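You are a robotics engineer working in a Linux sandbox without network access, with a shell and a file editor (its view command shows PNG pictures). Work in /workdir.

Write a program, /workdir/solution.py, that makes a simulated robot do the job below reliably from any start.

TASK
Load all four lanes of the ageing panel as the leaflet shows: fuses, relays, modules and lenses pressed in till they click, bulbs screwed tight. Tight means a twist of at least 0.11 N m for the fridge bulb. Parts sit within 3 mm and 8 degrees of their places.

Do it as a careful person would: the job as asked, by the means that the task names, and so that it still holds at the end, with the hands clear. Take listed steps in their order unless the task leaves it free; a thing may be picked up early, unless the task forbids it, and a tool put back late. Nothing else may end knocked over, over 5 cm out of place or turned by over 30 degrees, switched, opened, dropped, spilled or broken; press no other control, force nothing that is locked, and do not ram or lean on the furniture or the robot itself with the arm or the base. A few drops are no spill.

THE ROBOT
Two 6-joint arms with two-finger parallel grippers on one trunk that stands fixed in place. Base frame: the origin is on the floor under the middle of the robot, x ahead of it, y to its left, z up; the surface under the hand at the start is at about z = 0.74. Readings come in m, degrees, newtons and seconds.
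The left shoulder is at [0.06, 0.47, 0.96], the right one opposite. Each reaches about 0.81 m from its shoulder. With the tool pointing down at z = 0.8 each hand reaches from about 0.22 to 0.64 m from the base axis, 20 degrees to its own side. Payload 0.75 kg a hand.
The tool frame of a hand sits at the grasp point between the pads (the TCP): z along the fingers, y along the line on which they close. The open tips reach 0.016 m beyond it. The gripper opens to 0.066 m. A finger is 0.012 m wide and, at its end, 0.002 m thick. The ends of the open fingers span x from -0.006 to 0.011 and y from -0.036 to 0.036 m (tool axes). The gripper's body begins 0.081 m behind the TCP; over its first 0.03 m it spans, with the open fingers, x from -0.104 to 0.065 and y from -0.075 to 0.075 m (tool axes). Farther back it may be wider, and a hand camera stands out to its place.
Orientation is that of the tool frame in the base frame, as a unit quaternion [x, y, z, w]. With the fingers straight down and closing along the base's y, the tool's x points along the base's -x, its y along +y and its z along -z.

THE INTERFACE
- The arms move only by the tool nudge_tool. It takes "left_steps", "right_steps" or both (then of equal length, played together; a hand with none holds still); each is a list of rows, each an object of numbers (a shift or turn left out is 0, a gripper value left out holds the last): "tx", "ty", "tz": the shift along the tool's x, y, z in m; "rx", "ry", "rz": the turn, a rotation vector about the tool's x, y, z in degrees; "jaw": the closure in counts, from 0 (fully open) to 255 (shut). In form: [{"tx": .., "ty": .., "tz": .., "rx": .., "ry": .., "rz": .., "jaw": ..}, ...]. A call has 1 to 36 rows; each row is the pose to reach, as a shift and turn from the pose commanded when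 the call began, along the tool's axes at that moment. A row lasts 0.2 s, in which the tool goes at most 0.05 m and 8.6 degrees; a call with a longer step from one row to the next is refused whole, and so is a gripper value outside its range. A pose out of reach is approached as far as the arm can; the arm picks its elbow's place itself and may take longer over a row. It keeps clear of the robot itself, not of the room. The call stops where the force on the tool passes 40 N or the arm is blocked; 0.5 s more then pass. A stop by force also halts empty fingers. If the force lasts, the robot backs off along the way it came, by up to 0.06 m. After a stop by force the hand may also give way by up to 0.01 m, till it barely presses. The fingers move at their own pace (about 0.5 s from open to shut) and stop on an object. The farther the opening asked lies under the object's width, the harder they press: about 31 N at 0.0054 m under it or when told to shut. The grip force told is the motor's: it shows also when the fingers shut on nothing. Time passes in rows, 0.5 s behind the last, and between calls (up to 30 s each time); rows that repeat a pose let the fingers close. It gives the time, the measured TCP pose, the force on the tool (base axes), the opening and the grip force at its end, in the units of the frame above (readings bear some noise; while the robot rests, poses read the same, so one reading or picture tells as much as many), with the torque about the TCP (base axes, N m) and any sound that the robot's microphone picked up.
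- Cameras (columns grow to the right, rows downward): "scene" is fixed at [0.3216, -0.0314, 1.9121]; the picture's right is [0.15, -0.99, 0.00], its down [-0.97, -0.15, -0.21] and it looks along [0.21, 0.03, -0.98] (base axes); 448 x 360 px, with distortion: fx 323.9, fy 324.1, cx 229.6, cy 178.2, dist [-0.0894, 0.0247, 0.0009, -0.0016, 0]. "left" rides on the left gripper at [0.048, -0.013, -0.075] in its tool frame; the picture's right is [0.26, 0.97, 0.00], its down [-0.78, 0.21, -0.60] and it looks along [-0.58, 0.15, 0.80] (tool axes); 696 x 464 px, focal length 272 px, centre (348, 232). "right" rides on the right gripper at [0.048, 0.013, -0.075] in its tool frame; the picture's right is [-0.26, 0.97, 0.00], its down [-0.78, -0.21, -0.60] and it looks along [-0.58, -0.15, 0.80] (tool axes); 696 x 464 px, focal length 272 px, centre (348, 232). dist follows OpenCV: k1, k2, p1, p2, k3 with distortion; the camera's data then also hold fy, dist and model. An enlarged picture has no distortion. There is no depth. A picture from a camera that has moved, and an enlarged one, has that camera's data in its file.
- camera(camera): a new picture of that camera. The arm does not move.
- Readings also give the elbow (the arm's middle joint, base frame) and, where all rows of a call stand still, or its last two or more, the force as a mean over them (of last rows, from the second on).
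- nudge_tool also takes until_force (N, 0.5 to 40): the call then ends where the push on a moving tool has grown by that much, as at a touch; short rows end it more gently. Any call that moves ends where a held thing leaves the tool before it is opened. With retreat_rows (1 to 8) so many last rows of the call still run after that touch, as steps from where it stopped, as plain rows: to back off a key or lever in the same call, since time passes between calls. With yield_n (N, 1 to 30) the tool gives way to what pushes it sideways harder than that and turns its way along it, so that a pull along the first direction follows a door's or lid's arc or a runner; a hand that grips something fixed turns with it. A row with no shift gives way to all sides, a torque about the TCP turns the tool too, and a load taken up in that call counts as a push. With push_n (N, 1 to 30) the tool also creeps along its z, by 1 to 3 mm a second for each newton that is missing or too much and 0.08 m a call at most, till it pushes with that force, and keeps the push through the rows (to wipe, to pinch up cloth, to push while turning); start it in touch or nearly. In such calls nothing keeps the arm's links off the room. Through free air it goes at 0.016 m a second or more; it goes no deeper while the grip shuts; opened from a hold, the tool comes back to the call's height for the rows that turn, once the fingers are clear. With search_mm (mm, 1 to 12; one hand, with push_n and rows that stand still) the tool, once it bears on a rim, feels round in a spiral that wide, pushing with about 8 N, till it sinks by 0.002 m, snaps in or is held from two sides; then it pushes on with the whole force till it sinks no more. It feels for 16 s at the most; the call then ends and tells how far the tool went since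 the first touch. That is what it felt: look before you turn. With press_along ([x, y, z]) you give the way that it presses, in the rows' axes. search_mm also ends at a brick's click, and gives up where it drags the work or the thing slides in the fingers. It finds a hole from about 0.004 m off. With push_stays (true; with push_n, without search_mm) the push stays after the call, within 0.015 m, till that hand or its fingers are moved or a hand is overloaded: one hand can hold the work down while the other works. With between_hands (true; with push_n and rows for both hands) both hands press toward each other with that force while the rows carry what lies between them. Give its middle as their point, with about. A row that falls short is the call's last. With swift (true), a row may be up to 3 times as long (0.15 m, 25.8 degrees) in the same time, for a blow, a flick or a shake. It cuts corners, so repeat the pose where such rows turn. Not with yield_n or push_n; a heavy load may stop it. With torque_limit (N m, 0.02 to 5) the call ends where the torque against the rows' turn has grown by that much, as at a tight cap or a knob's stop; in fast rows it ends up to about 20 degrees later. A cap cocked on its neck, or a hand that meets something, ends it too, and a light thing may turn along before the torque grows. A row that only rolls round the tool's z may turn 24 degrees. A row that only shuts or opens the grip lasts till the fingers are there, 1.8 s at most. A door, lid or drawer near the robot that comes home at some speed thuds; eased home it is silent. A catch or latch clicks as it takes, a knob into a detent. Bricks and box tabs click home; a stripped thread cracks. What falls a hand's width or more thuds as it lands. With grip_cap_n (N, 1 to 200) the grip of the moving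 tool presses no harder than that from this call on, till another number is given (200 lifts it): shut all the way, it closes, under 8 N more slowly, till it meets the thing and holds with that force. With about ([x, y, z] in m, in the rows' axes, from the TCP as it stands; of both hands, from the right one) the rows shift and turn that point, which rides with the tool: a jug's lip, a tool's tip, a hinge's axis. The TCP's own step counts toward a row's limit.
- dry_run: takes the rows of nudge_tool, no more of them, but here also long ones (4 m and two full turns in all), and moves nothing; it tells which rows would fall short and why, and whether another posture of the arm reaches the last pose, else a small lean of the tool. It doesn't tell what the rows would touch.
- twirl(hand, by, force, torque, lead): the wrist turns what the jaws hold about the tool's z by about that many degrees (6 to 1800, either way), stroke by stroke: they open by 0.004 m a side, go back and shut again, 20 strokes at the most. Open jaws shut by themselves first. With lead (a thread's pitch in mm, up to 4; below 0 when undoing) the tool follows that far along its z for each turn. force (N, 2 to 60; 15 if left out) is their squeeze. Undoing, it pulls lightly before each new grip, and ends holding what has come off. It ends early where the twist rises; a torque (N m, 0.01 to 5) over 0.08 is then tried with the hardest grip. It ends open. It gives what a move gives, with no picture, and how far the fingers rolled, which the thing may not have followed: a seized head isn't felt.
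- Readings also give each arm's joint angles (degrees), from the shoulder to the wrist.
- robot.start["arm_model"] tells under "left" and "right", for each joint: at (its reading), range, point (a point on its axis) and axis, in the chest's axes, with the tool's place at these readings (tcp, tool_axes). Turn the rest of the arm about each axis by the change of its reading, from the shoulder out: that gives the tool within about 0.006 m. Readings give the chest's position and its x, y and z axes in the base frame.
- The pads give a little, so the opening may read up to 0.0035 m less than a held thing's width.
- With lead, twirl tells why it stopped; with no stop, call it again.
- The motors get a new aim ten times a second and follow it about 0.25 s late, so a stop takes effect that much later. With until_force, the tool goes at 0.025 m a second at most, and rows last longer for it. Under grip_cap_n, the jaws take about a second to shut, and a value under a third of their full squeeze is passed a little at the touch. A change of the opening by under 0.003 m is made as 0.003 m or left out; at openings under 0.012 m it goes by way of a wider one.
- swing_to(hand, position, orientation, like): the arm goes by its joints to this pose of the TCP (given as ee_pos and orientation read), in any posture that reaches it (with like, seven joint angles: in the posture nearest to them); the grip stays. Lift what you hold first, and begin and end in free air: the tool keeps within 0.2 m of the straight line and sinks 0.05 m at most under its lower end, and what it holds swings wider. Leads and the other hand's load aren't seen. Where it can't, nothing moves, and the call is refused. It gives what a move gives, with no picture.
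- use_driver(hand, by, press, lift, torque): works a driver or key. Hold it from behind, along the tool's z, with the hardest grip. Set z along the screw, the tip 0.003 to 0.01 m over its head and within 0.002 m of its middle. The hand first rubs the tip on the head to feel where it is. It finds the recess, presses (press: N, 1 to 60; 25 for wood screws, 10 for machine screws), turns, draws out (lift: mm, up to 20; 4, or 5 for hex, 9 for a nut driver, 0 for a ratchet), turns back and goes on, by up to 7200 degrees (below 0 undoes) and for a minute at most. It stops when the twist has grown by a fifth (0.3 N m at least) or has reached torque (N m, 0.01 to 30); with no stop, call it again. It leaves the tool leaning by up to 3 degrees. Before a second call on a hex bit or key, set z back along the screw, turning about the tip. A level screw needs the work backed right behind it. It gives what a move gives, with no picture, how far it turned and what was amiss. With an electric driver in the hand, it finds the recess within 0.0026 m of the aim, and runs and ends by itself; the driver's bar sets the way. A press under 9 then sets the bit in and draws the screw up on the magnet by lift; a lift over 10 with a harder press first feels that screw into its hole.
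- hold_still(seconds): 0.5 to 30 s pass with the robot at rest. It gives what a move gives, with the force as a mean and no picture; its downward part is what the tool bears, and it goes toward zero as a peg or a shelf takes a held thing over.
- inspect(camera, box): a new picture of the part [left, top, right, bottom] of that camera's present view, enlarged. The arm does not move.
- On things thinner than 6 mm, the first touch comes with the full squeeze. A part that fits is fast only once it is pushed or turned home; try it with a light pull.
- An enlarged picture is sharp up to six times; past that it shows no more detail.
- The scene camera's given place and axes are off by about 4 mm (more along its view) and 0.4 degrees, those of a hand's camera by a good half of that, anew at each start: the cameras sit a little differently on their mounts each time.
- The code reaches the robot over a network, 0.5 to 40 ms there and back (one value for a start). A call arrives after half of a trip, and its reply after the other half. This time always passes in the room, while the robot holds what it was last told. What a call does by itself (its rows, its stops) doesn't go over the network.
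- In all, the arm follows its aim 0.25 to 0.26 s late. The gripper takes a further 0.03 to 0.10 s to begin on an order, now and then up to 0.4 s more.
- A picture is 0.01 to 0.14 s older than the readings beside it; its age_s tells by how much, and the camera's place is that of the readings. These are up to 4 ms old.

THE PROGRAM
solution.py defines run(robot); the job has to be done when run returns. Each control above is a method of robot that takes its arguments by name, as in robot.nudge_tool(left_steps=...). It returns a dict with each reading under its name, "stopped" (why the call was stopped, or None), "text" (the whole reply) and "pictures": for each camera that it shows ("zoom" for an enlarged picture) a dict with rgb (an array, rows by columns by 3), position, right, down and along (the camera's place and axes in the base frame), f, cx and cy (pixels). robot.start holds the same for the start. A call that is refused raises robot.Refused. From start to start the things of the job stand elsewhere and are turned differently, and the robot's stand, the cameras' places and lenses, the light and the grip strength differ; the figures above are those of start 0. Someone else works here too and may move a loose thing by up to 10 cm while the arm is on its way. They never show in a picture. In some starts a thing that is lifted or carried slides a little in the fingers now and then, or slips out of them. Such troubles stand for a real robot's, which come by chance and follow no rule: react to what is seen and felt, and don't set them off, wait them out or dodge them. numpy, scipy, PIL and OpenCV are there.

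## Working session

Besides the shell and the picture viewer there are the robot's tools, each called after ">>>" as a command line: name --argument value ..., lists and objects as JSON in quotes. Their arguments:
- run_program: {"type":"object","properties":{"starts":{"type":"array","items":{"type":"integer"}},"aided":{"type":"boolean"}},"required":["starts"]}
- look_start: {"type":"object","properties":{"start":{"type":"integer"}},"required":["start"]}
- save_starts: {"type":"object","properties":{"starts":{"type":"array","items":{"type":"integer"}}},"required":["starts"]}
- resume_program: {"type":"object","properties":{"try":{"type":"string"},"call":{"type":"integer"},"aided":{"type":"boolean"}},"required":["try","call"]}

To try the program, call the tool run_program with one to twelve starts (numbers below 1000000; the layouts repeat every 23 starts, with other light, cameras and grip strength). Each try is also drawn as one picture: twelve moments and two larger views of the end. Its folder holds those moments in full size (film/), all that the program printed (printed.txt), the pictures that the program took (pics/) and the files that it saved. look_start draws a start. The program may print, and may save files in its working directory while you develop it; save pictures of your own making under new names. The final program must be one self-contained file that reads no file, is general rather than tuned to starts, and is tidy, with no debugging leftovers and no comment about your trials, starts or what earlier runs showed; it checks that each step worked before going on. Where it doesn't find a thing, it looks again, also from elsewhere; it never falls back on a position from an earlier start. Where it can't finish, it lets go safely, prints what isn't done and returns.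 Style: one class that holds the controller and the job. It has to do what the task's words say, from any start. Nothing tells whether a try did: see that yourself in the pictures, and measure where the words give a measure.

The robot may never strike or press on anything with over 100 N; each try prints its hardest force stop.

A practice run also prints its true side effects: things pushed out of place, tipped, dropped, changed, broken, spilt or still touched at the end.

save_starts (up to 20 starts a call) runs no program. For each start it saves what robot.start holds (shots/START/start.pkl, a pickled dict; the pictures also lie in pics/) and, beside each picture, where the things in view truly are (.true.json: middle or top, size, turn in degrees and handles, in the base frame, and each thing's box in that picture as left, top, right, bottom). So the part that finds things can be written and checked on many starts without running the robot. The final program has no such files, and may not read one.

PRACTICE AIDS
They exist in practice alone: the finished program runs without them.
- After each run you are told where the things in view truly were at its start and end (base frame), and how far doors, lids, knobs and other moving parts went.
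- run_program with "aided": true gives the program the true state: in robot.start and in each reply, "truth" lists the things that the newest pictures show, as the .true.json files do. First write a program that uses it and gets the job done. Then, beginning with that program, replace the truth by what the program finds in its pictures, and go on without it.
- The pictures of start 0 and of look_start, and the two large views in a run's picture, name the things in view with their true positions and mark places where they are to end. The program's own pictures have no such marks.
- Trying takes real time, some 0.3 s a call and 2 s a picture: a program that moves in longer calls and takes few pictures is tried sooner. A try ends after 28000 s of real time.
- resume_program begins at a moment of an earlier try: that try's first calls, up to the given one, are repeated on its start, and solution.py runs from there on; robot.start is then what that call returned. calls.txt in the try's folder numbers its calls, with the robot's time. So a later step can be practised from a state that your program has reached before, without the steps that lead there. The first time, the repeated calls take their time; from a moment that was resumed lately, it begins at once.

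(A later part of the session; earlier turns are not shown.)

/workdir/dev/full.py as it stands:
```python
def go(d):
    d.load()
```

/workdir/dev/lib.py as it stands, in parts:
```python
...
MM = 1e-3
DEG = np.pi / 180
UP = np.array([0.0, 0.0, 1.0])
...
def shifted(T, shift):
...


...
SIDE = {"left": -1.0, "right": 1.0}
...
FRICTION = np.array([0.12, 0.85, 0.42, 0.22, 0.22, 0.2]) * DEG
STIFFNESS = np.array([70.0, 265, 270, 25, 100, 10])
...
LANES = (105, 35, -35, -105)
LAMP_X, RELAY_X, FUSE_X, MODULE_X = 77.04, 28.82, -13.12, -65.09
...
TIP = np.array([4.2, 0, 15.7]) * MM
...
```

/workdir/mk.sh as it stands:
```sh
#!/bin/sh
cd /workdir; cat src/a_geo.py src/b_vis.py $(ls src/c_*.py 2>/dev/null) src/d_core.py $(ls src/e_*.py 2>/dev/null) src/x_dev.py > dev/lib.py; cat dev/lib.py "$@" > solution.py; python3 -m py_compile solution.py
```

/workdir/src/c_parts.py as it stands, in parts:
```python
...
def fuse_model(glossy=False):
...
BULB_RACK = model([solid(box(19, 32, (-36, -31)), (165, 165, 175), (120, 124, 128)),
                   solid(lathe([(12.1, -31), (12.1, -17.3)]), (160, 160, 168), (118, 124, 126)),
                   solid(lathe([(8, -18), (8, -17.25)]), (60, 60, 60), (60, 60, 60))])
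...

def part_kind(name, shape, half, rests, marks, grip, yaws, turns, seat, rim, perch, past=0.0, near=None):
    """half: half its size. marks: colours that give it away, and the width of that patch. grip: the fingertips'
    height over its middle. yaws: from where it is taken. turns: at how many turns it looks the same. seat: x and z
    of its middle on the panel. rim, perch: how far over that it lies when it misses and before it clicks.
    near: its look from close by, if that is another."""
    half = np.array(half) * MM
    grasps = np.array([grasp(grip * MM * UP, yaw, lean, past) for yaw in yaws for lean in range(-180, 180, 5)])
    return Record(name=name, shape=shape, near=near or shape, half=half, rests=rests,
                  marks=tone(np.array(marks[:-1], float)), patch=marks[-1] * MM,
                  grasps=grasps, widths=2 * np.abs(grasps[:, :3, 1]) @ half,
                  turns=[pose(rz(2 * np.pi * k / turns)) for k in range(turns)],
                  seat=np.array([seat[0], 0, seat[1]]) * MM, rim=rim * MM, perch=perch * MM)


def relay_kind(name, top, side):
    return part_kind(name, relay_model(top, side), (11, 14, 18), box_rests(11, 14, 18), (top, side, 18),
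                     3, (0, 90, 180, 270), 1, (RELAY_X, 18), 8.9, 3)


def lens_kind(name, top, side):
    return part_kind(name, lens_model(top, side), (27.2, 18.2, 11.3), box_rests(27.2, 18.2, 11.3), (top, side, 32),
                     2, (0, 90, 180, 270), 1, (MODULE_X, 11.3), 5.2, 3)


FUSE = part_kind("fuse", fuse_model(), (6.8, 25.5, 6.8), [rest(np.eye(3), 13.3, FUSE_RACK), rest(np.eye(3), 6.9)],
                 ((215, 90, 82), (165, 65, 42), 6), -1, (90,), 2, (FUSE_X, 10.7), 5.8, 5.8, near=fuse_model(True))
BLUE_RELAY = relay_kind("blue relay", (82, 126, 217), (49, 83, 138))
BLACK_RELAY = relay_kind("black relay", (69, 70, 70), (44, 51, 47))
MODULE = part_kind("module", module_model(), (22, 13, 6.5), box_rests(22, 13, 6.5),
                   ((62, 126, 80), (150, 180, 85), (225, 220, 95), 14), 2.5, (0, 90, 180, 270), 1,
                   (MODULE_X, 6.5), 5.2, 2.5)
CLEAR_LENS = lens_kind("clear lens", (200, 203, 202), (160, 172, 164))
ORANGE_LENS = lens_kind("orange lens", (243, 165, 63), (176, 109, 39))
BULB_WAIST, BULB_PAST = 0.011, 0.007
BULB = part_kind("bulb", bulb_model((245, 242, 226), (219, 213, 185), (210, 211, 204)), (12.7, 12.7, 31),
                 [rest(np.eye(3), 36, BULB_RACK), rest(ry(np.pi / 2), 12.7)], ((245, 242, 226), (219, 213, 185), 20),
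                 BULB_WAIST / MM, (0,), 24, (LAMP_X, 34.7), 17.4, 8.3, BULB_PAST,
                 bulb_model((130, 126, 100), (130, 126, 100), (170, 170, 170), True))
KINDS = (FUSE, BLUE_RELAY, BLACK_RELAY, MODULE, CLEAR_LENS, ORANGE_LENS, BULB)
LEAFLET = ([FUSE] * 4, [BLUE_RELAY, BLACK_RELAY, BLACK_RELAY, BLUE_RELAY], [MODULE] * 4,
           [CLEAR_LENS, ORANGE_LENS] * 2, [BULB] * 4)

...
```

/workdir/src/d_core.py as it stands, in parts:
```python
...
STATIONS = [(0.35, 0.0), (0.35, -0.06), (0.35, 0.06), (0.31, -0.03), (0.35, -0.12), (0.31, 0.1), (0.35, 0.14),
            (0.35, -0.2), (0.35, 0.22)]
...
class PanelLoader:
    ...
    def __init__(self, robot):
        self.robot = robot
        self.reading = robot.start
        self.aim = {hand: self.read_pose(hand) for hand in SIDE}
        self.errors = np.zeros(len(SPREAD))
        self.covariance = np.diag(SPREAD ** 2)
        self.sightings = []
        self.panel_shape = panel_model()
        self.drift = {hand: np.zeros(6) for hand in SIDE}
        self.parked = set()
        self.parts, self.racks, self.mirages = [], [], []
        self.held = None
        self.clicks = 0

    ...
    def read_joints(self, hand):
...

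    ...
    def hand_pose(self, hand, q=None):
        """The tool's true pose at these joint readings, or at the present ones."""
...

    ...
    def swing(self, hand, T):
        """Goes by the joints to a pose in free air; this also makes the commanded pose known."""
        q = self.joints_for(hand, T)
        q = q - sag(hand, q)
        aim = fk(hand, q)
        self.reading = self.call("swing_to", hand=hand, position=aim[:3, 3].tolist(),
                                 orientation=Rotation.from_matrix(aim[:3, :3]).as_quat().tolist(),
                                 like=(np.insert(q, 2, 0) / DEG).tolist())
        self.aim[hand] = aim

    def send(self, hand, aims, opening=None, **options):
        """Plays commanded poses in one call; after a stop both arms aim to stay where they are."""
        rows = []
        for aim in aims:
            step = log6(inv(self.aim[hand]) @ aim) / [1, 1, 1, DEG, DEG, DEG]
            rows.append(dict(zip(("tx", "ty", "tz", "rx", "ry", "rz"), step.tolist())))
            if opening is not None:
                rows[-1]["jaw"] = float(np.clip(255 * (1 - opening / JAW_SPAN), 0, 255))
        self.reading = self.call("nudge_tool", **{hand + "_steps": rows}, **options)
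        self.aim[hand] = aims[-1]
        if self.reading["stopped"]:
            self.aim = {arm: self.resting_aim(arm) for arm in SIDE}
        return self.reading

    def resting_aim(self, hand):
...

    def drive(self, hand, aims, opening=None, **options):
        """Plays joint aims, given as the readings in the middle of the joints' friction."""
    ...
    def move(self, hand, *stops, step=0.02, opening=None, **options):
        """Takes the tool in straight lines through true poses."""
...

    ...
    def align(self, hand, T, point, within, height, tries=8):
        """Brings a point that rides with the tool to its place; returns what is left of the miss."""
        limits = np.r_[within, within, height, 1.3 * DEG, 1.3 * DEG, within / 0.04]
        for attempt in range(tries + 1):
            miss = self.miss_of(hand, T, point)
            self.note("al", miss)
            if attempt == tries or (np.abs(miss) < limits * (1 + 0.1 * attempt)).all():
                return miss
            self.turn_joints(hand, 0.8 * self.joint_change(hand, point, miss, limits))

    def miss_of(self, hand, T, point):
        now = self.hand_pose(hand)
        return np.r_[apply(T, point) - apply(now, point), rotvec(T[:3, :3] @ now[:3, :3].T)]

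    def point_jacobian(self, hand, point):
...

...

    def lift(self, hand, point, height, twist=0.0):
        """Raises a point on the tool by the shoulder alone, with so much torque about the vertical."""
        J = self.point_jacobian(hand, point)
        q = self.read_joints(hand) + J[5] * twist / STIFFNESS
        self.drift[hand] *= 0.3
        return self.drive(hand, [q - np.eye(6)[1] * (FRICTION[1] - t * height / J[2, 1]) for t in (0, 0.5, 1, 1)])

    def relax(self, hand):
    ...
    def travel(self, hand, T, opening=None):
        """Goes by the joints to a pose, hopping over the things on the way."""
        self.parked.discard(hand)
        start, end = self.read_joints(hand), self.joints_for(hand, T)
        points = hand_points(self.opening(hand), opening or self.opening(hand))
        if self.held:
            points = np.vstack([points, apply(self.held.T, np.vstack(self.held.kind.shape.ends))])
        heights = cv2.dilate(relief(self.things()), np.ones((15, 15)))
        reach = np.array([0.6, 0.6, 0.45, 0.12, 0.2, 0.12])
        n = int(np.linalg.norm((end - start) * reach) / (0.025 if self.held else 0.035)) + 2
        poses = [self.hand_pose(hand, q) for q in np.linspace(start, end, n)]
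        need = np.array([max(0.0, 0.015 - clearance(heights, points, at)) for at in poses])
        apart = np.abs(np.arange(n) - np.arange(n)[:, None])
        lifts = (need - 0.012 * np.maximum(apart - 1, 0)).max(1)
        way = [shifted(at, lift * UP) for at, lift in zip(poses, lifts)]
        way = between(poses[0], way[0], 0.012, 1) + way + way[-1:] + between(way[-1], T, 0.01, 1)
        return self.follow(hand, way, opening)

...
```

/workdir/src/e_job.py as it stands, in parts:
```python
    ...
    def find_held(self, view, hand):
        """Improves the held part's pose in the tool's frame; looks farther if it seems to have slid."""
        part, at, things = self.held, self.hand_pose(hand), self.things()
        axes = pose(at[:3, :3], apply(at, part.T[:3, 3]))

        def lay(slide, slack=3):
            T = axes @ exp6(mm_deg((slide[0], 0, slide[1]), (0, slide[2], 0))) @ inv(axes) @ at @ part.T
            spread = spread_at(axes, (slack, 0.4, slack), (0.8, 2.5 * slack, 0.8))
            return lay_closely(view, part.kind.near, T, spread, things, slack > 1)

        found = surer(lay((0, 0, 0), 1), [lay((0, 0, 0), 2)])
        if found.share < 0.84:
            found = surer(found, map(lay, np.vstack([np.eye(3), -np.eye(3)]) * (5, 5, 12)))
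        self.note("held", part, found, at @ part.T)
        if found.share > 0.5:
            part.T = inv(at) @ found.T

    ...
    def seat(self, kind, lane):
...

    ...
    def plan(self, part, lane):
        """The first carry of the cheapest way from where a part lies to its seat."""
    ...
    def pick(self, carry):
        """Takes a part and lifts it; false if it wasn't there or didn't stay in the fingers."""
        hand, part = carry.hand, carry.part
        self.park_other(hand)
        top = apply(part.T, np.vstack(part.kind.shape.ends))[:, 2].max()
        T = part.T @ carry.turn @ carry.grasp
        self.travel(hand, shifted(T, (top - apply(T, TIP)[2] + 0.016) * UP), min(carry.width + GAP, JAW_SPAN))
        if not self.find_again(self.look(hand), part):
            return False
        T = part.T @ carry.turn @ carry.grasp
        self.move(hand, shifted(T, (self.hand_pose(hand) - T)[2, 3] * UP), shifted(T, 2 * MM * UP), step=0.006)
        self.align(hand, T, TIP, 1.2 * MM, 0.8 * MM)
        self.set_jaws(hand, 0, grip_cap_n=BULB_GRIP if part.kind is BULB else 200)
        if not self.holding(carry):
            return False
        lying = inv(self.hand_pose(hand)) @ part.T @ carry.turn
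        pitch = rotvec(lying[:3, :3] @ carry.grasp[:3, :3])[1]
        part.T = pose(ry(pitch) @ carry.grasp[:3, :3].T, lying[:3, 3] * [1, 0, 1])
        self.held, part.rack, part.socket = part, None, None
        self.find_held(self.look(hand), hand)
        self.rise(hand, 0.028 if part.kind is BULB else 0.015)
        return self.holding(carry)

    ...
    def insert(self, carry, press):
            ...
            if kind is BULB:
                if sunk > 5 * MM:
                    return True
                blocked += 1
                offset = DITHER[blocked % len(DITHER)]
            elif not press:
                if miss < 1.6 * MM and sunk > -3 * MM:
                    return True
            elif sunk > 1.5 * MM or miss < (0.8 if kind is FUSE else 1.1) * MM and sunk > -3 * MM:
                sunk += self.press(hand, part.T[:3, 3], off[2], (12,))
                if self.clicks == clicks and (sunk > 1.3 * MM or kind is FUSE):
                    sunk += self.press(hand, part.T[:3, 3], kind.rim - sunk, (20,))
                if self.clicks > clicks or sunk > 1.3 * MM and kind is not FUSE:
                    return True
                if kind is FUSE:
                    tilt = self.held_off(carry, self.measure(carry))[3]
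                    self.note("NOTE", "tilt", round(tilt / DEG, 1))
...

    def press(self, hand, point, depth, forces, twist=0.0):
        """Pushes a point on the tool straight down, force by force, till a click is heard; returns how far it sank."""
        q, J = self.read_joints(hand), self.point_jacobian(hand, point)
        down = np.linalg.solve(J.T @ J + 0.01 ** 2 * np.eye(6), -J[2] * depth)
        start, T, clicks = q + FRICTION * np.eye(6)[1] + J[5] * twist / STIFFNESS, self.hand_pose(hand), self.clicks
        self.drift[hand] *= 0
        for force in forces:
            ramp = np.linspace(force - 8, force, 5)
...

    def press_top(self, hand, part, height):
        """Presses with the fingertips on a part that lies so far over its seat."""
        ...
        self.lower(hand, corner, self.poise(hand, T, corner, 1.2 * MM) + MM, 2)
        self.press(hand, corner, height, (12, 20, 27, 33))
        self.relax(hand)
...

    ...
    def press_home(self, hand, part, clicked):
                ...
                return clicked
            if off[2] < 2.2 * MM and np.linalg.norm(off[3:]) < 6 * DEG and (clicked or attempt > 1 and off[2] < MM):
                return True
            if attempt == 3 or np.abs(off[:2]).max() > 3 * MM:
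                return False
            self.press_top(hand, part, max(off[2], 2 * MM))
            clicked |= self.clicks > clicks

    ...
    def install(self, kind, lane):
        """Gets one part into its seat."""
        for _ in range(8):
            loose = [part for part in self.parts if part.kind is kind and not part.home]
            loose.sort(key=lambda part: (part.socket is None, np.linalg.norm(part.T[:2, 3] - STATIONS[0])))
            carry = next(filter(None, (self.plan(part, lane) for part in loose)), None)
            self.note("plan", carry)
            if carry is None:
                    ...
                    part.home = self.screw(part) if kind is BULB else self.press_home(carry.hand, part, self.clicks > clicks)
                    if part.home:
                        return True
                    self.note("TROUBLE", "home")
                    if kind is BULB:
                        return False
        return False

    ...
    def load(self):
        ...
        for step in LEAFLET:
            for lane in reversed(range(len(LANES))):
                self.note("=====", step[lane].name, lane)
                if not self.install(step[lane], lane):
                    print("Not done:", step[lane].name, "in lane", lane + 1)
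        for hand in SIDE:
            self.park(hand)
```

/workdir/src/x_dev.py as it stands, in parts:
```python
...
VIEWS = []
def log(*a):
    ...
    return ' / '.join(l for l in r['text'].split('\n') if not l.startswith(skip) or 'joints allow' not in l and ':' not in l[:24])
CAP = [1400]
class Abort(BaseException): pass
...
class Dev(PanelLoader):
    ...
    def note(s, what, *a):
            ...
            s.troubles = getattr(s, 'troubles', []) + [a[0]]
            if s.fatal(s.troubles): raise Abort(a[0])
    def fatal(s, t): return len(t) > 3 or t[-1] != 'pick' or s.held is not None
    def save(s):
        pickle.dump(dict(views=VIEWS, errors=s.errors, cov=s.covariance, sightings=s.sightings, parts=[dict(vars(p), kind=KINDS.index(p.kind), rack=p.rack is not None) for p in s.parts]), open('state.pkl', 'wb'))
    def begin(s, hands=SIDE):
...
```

View /workdir/v/a.png

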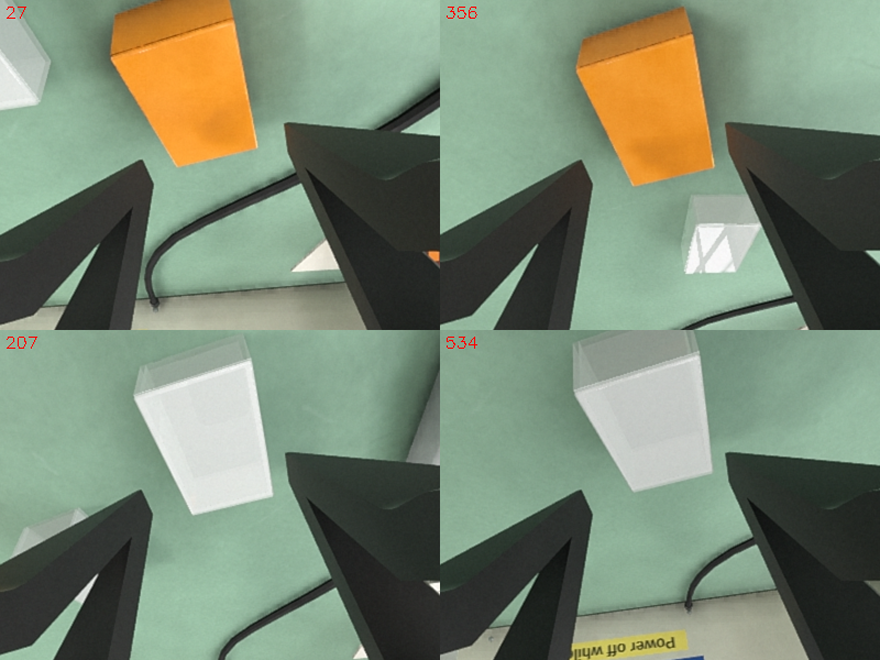

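```bash
cd /workdir; cp -r src dev/src_037; python3 - <<'E'
def sub(path, pairs):
    s=open(path).read()
    for a,b in pairs:
        assert s.count(a)==1,(path,s.count(a),a)
        s=s.replace(a,b)
    open(path,'w').write(s)
sub('src/d_core.py',[
('''    def lift(self, hand, point, height, twist=0.0):
        """Raises a point on the tool by the shoulder alone, with so much torque about the vertical."""
        J = self.point_jacobian(hand, point)
        q = self.read_joints(hand) + J[5] * twist / STIFFNESS
        self.drift[hand] *= 0.3
        return self.drive(hand, [q - np.eye(6)[1] * (FRICTION[1] - t * height / J[2, 1]) for t in (0, 0.5, 1, 1)])
''','''    def lift(self, hand, point, height):
        """Raises a point on the tool by the shoulder alone."""
        q, lever = self.read_joints(hand), -self.point_jacobian(hand, point)[2, 1]
        self.drift[hand] *= 0.3
        return self.drive(hand, [q - np.eye(6)[1] * (FRICTION[1] + t * height / lever) for t in (0, 0.5, 1, 1)])
'''),
('''        self.parked = set()
''','''        self.parked, self.astray = set(), set()
'''),
('''        self.aim[hand] = aim

''','''        self.aim[hand] = aim
        self.astray.discard(hand)

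'''),
('''            self.aim = {arm: self.resting_aim(arm) for arm in SIDE}
''','''            self.aim, self.astray = {arm: self.resting_aim(arm) for arm in SIDE}, set(SIDE)
'''),
('''            if attempt == tries or (np.abs(miss) < limits * (1 + 0.1 * attempt)).all():
                return miss
''','''            if attempt == tries or self.bearing(hand) or (np.abs(miss) < limits * (1 + 0.1 * attempt)).all():
                return miss
'''),
('''    def miss_of(self, hand, T, point):
''','''    def bearing(self, hand):
        """Whether the tool bears on something with more force than the joints' friction can feign."""
        return self.reading[hand + "_force"][2] > 22

    def miss_of(self, hand, T, point):
'''),
('''        self.parked.discard(hand)
        start, end''','''        self.parked.discard(hand)
        if hand in self.astray:
            self.swing(hand, shifted(self.hand_pose(hand), 0.012 * UP))
        start, end'''),
])
sub('src/c_parts.py',[
('''def part_kind(name, shape, half, rests, marks, grip, yaws, turns, seat, rim, perch, past=0.0, near=None):''',
 '''def part_kind(name, shape, half, rests, marks, grip, yaws, turns, seat, rim, perch, funnel, past=0.0, near=None):'''),
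('''    near: its look from close by, if that is another."""''','''    funnel: from how far off a push guides it in. near: its look from close by, if that is another."""'''),
('''rim=rim * MM, perch=perch * MM)''','''rim=rim * MM, perch=perch * MM, funnel=funnel * MM)'''),
('''(RELAY_X, 18), 8.9, 3)''','''(RELAY_X, 18), 8.9, 3, 1.1)'''),
('''(MODULE_X, 11.3), 5.2, 3)''','''(MODULE_X, 11.3), 5.2, 3, 0)'''),
('''(FUSE_X, 10.7), 5.8, 5.8, near=fuse_model(True))''','''(FUSE_X, 10.7), 5.8, 5.8, 0.8,
                 near=fuse_model(True))'''),
('''(MODULE_X, 6.5), 5.2, 2.5)''','''(MODULE_X, 6.5), 5.2, 2.5, 1.1)'''),
('''17.4, 8.3, BULB_PAST,''','''17.4, 8.3, 0, BULB_PAST,'''),
('''KINDS = (FUSE, BLUE_RELAY, BLACK_RELAY, MODULE, CLEAR_LENS, ORANGE_LENS, BULB)
LEAFLET = ([FUSE] * 4, [BLUE_RELAY, BLACK_RELAY, BLACK_RELAY, BLUE_RELAY], [MODULE] * 4,
           [CLEAR_LENS, ORANGE_LENS] * 2, [BULB] * 4)''','''LENSES = [CLEAR_LENS, ORANGE_LENS]
KINDS = (FUSE, BLUE_RELAY, BLACK_RELAY, MODULE, *LENSES, BULB)
LEAFLET = ([FUSE] * 4, [BLUE_RELAY, BLACK_RELAY, BLACK_RELAY, BLUE_RELAY], [MODULE] * 4, LENSES * 2, [BULB] * 4)'''),
])
sub('src/e_job.py',[
('''    def press(self, hand, point, depth, forces, twist=0.0):''','''    def press(self, hand, point, depth, forces):'''),
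(''' + J[5] * twist / STIFFNESS, self.hand_pose''',''', self.hand_pose'''),
('''        self.move(hand, shifted(T, (self.hand_pose(hand) - T)[2, 3] * UP), shifted(T, 2 * MM * UP), step=0.006)
        self.align(hand, T, TIP, 1.2 * MM, 0.8 * MM)
''','''        over = shifted(T, (self.hand_pose(hand) - T)[2, 3] * UP)
        if np.abs(self.miss_of(hand, over, TIP)[:2]).max() > 3 * MM:
            self.move(hand, over, step=0.006)
            self.align(hand, over, TIP, 2.5 * MM, 5 * MM, tries=3)
        self.move(hand, over, shifted(T, 2 * MM * UP), step=0.006)
        if self.miss_of(hand, T, TIP)[2] < -8 * MM or self.align(hand, T, TIP, 1.2 * MM, 0.8 * MM)[2] < -3 * MM:
            return False
'''),
('''            elif sunk > 1.5 * MM or miss < (0.8 if kind is FUSE else 1.1) * MM and sunk > -3 * MM:''',
 '''            elif sunk > 1.5 * MM or miss < kind.funnel and sunk > -3 * MM:'''),
('''height, (12, 20, 27, 33))''','''height, (12, 19, 24))'''),
('''            if off[2] < 2.2 * MM and np.linalg.norm(off[3:]) < 6 * DEG and (clicked or attempt > 1 and off[2] < MM):
                return True
            if attempt == 3 or np.abs(off[:2]).max() > 3 * MM:
                return False
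            self.press_top(hand, part, max(off[2], 2 * MM))
''','''            if off[2] < (3 * MM if clicked else MM if part.kind in LENSES else -2 * MM):
                return clicked
            if attempt == 3 or np.abs(off[:2]).max() > 3 * MM:
                return False
            self.press_top(hand, part, max(off[2], MM))
'''),
('''        for _ in range(8):
            loose = [part for part in self.parts if part.kind is kind and not part.home]
            loose.sort(key=lambda part: (part.socket is None, np.linalg.norm(part.T[:2, 3] - STATIONS[0])))
            carry = next(filter(None, (self.plan(part, lane) for part in loose)), None)
''','''        part = None
        for _ in range(8):
            loose = [other for other in self.parts if other.kind is kind and not other.home]
            loose.sort(key=lambda other: (other.socket != lane, other is not part, other.socket is None, other.T[1, 3]))
            carry = next(filter(None, (self.plan(other, lane) for other in loose)), None)
'''),
('''                    if part.home:
                        return True
                    self.note("TROUBLE", "home")
                    if kind is BULB:
                        return False
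''','''                    if not part.home:
                        self.note("TROUBLE", "lens" if kind in LENSES else "home")
                    if part.home or kind in LENSES:
                        return part.home
'''),
('''            for lane in reversed(range(len(LANES))):
                self.note("=====", step[lane].name, lane)
                if not self.install(step[lane], lane):
                    print("Not done:", step[lane].name, "in lane", lane + 1)
''','''            lanes = range(len(LANES))[::-1]
            for _ in range(3):
                lanes = [lane for lane in lanes if not self.install(step[lane], lane)]
            for lane in lanes:
                print("Not done:", step[lane].name, "in lane", lane + 1)
'''),
('''        """Gets one part into its seat."""
''','''        """Gets one part into its seat. Lenses of one colour look alike, but each clicks in one lane alone:
        one that doesn't is left lying there, to be taken on to the other lane."""
        self.note("=====", kind.name, lane)
'''),
])
sub('src/x_dev.py',[
("def fatal(s, t): return len(t) > 3 or t[-1] != 'pick' or s.held is not None","def fatal(s, t): return len([x for x in t if x != 'lens']) > 4 or len(t) > 8"),
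("CAP = [1400]","CAP = [1700]"),
])
E
python3 - <<'E'
s=open('/workdir/src/x_dev.py').read()
s=s.replace("""            if s.fatal(s.troubles): raise Abort(a[0])""","""            log('   TRUTH', [(t['name'], t['centre'], t['yaw'], t['tilt']) for t in s.robot.camera(camera='scene').get('truth') or [] if t['tilt'] > 10 or t['centre'][2] < 0.7]); VIEWS.append({'n': s.robot.n, 'camera': 'extra', 'truth': s.robot.last.get('truth')})
            if s.fatal(s.troubles): raise Abort(a[0])""")
s=s.replace("""    def save(s):""","""    def install(s, kind, lane):
        s.save('state_%04d.pkl' % s.robot.n, []); return super().install(kind, lane)
    def save(s, name='state.pkl', views=VIEWS):""")
s=s.replace("dict(views=VIEWS, errors","dict(views=views, racks=[(r is BULB_RACK, T) for r, T in s.racks], errors").replace("open('state.pkl', 'wb'))","open(name, 'wb'))")
open('/workdir/src/x_dev.py','w').write(s)
E
./mk.sh dev/full.py; grep -n "Record.__eq__\|in LENSES\|in (FUSE" src/*.py | head
```

```text
src/e_job.py:117:        if kind in (FUSE, BULB):
src/e_job.py:343:            if off[2] < (3 * MM if clicked else MM if part.kind in LENSES else -2 * MM):
src/e_job.py:466:                        self.note("TROUBLE", "lens" if kind in LENSES else "home")
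src/e_job.py:467:                    if part.home or kind in LENSES:
```

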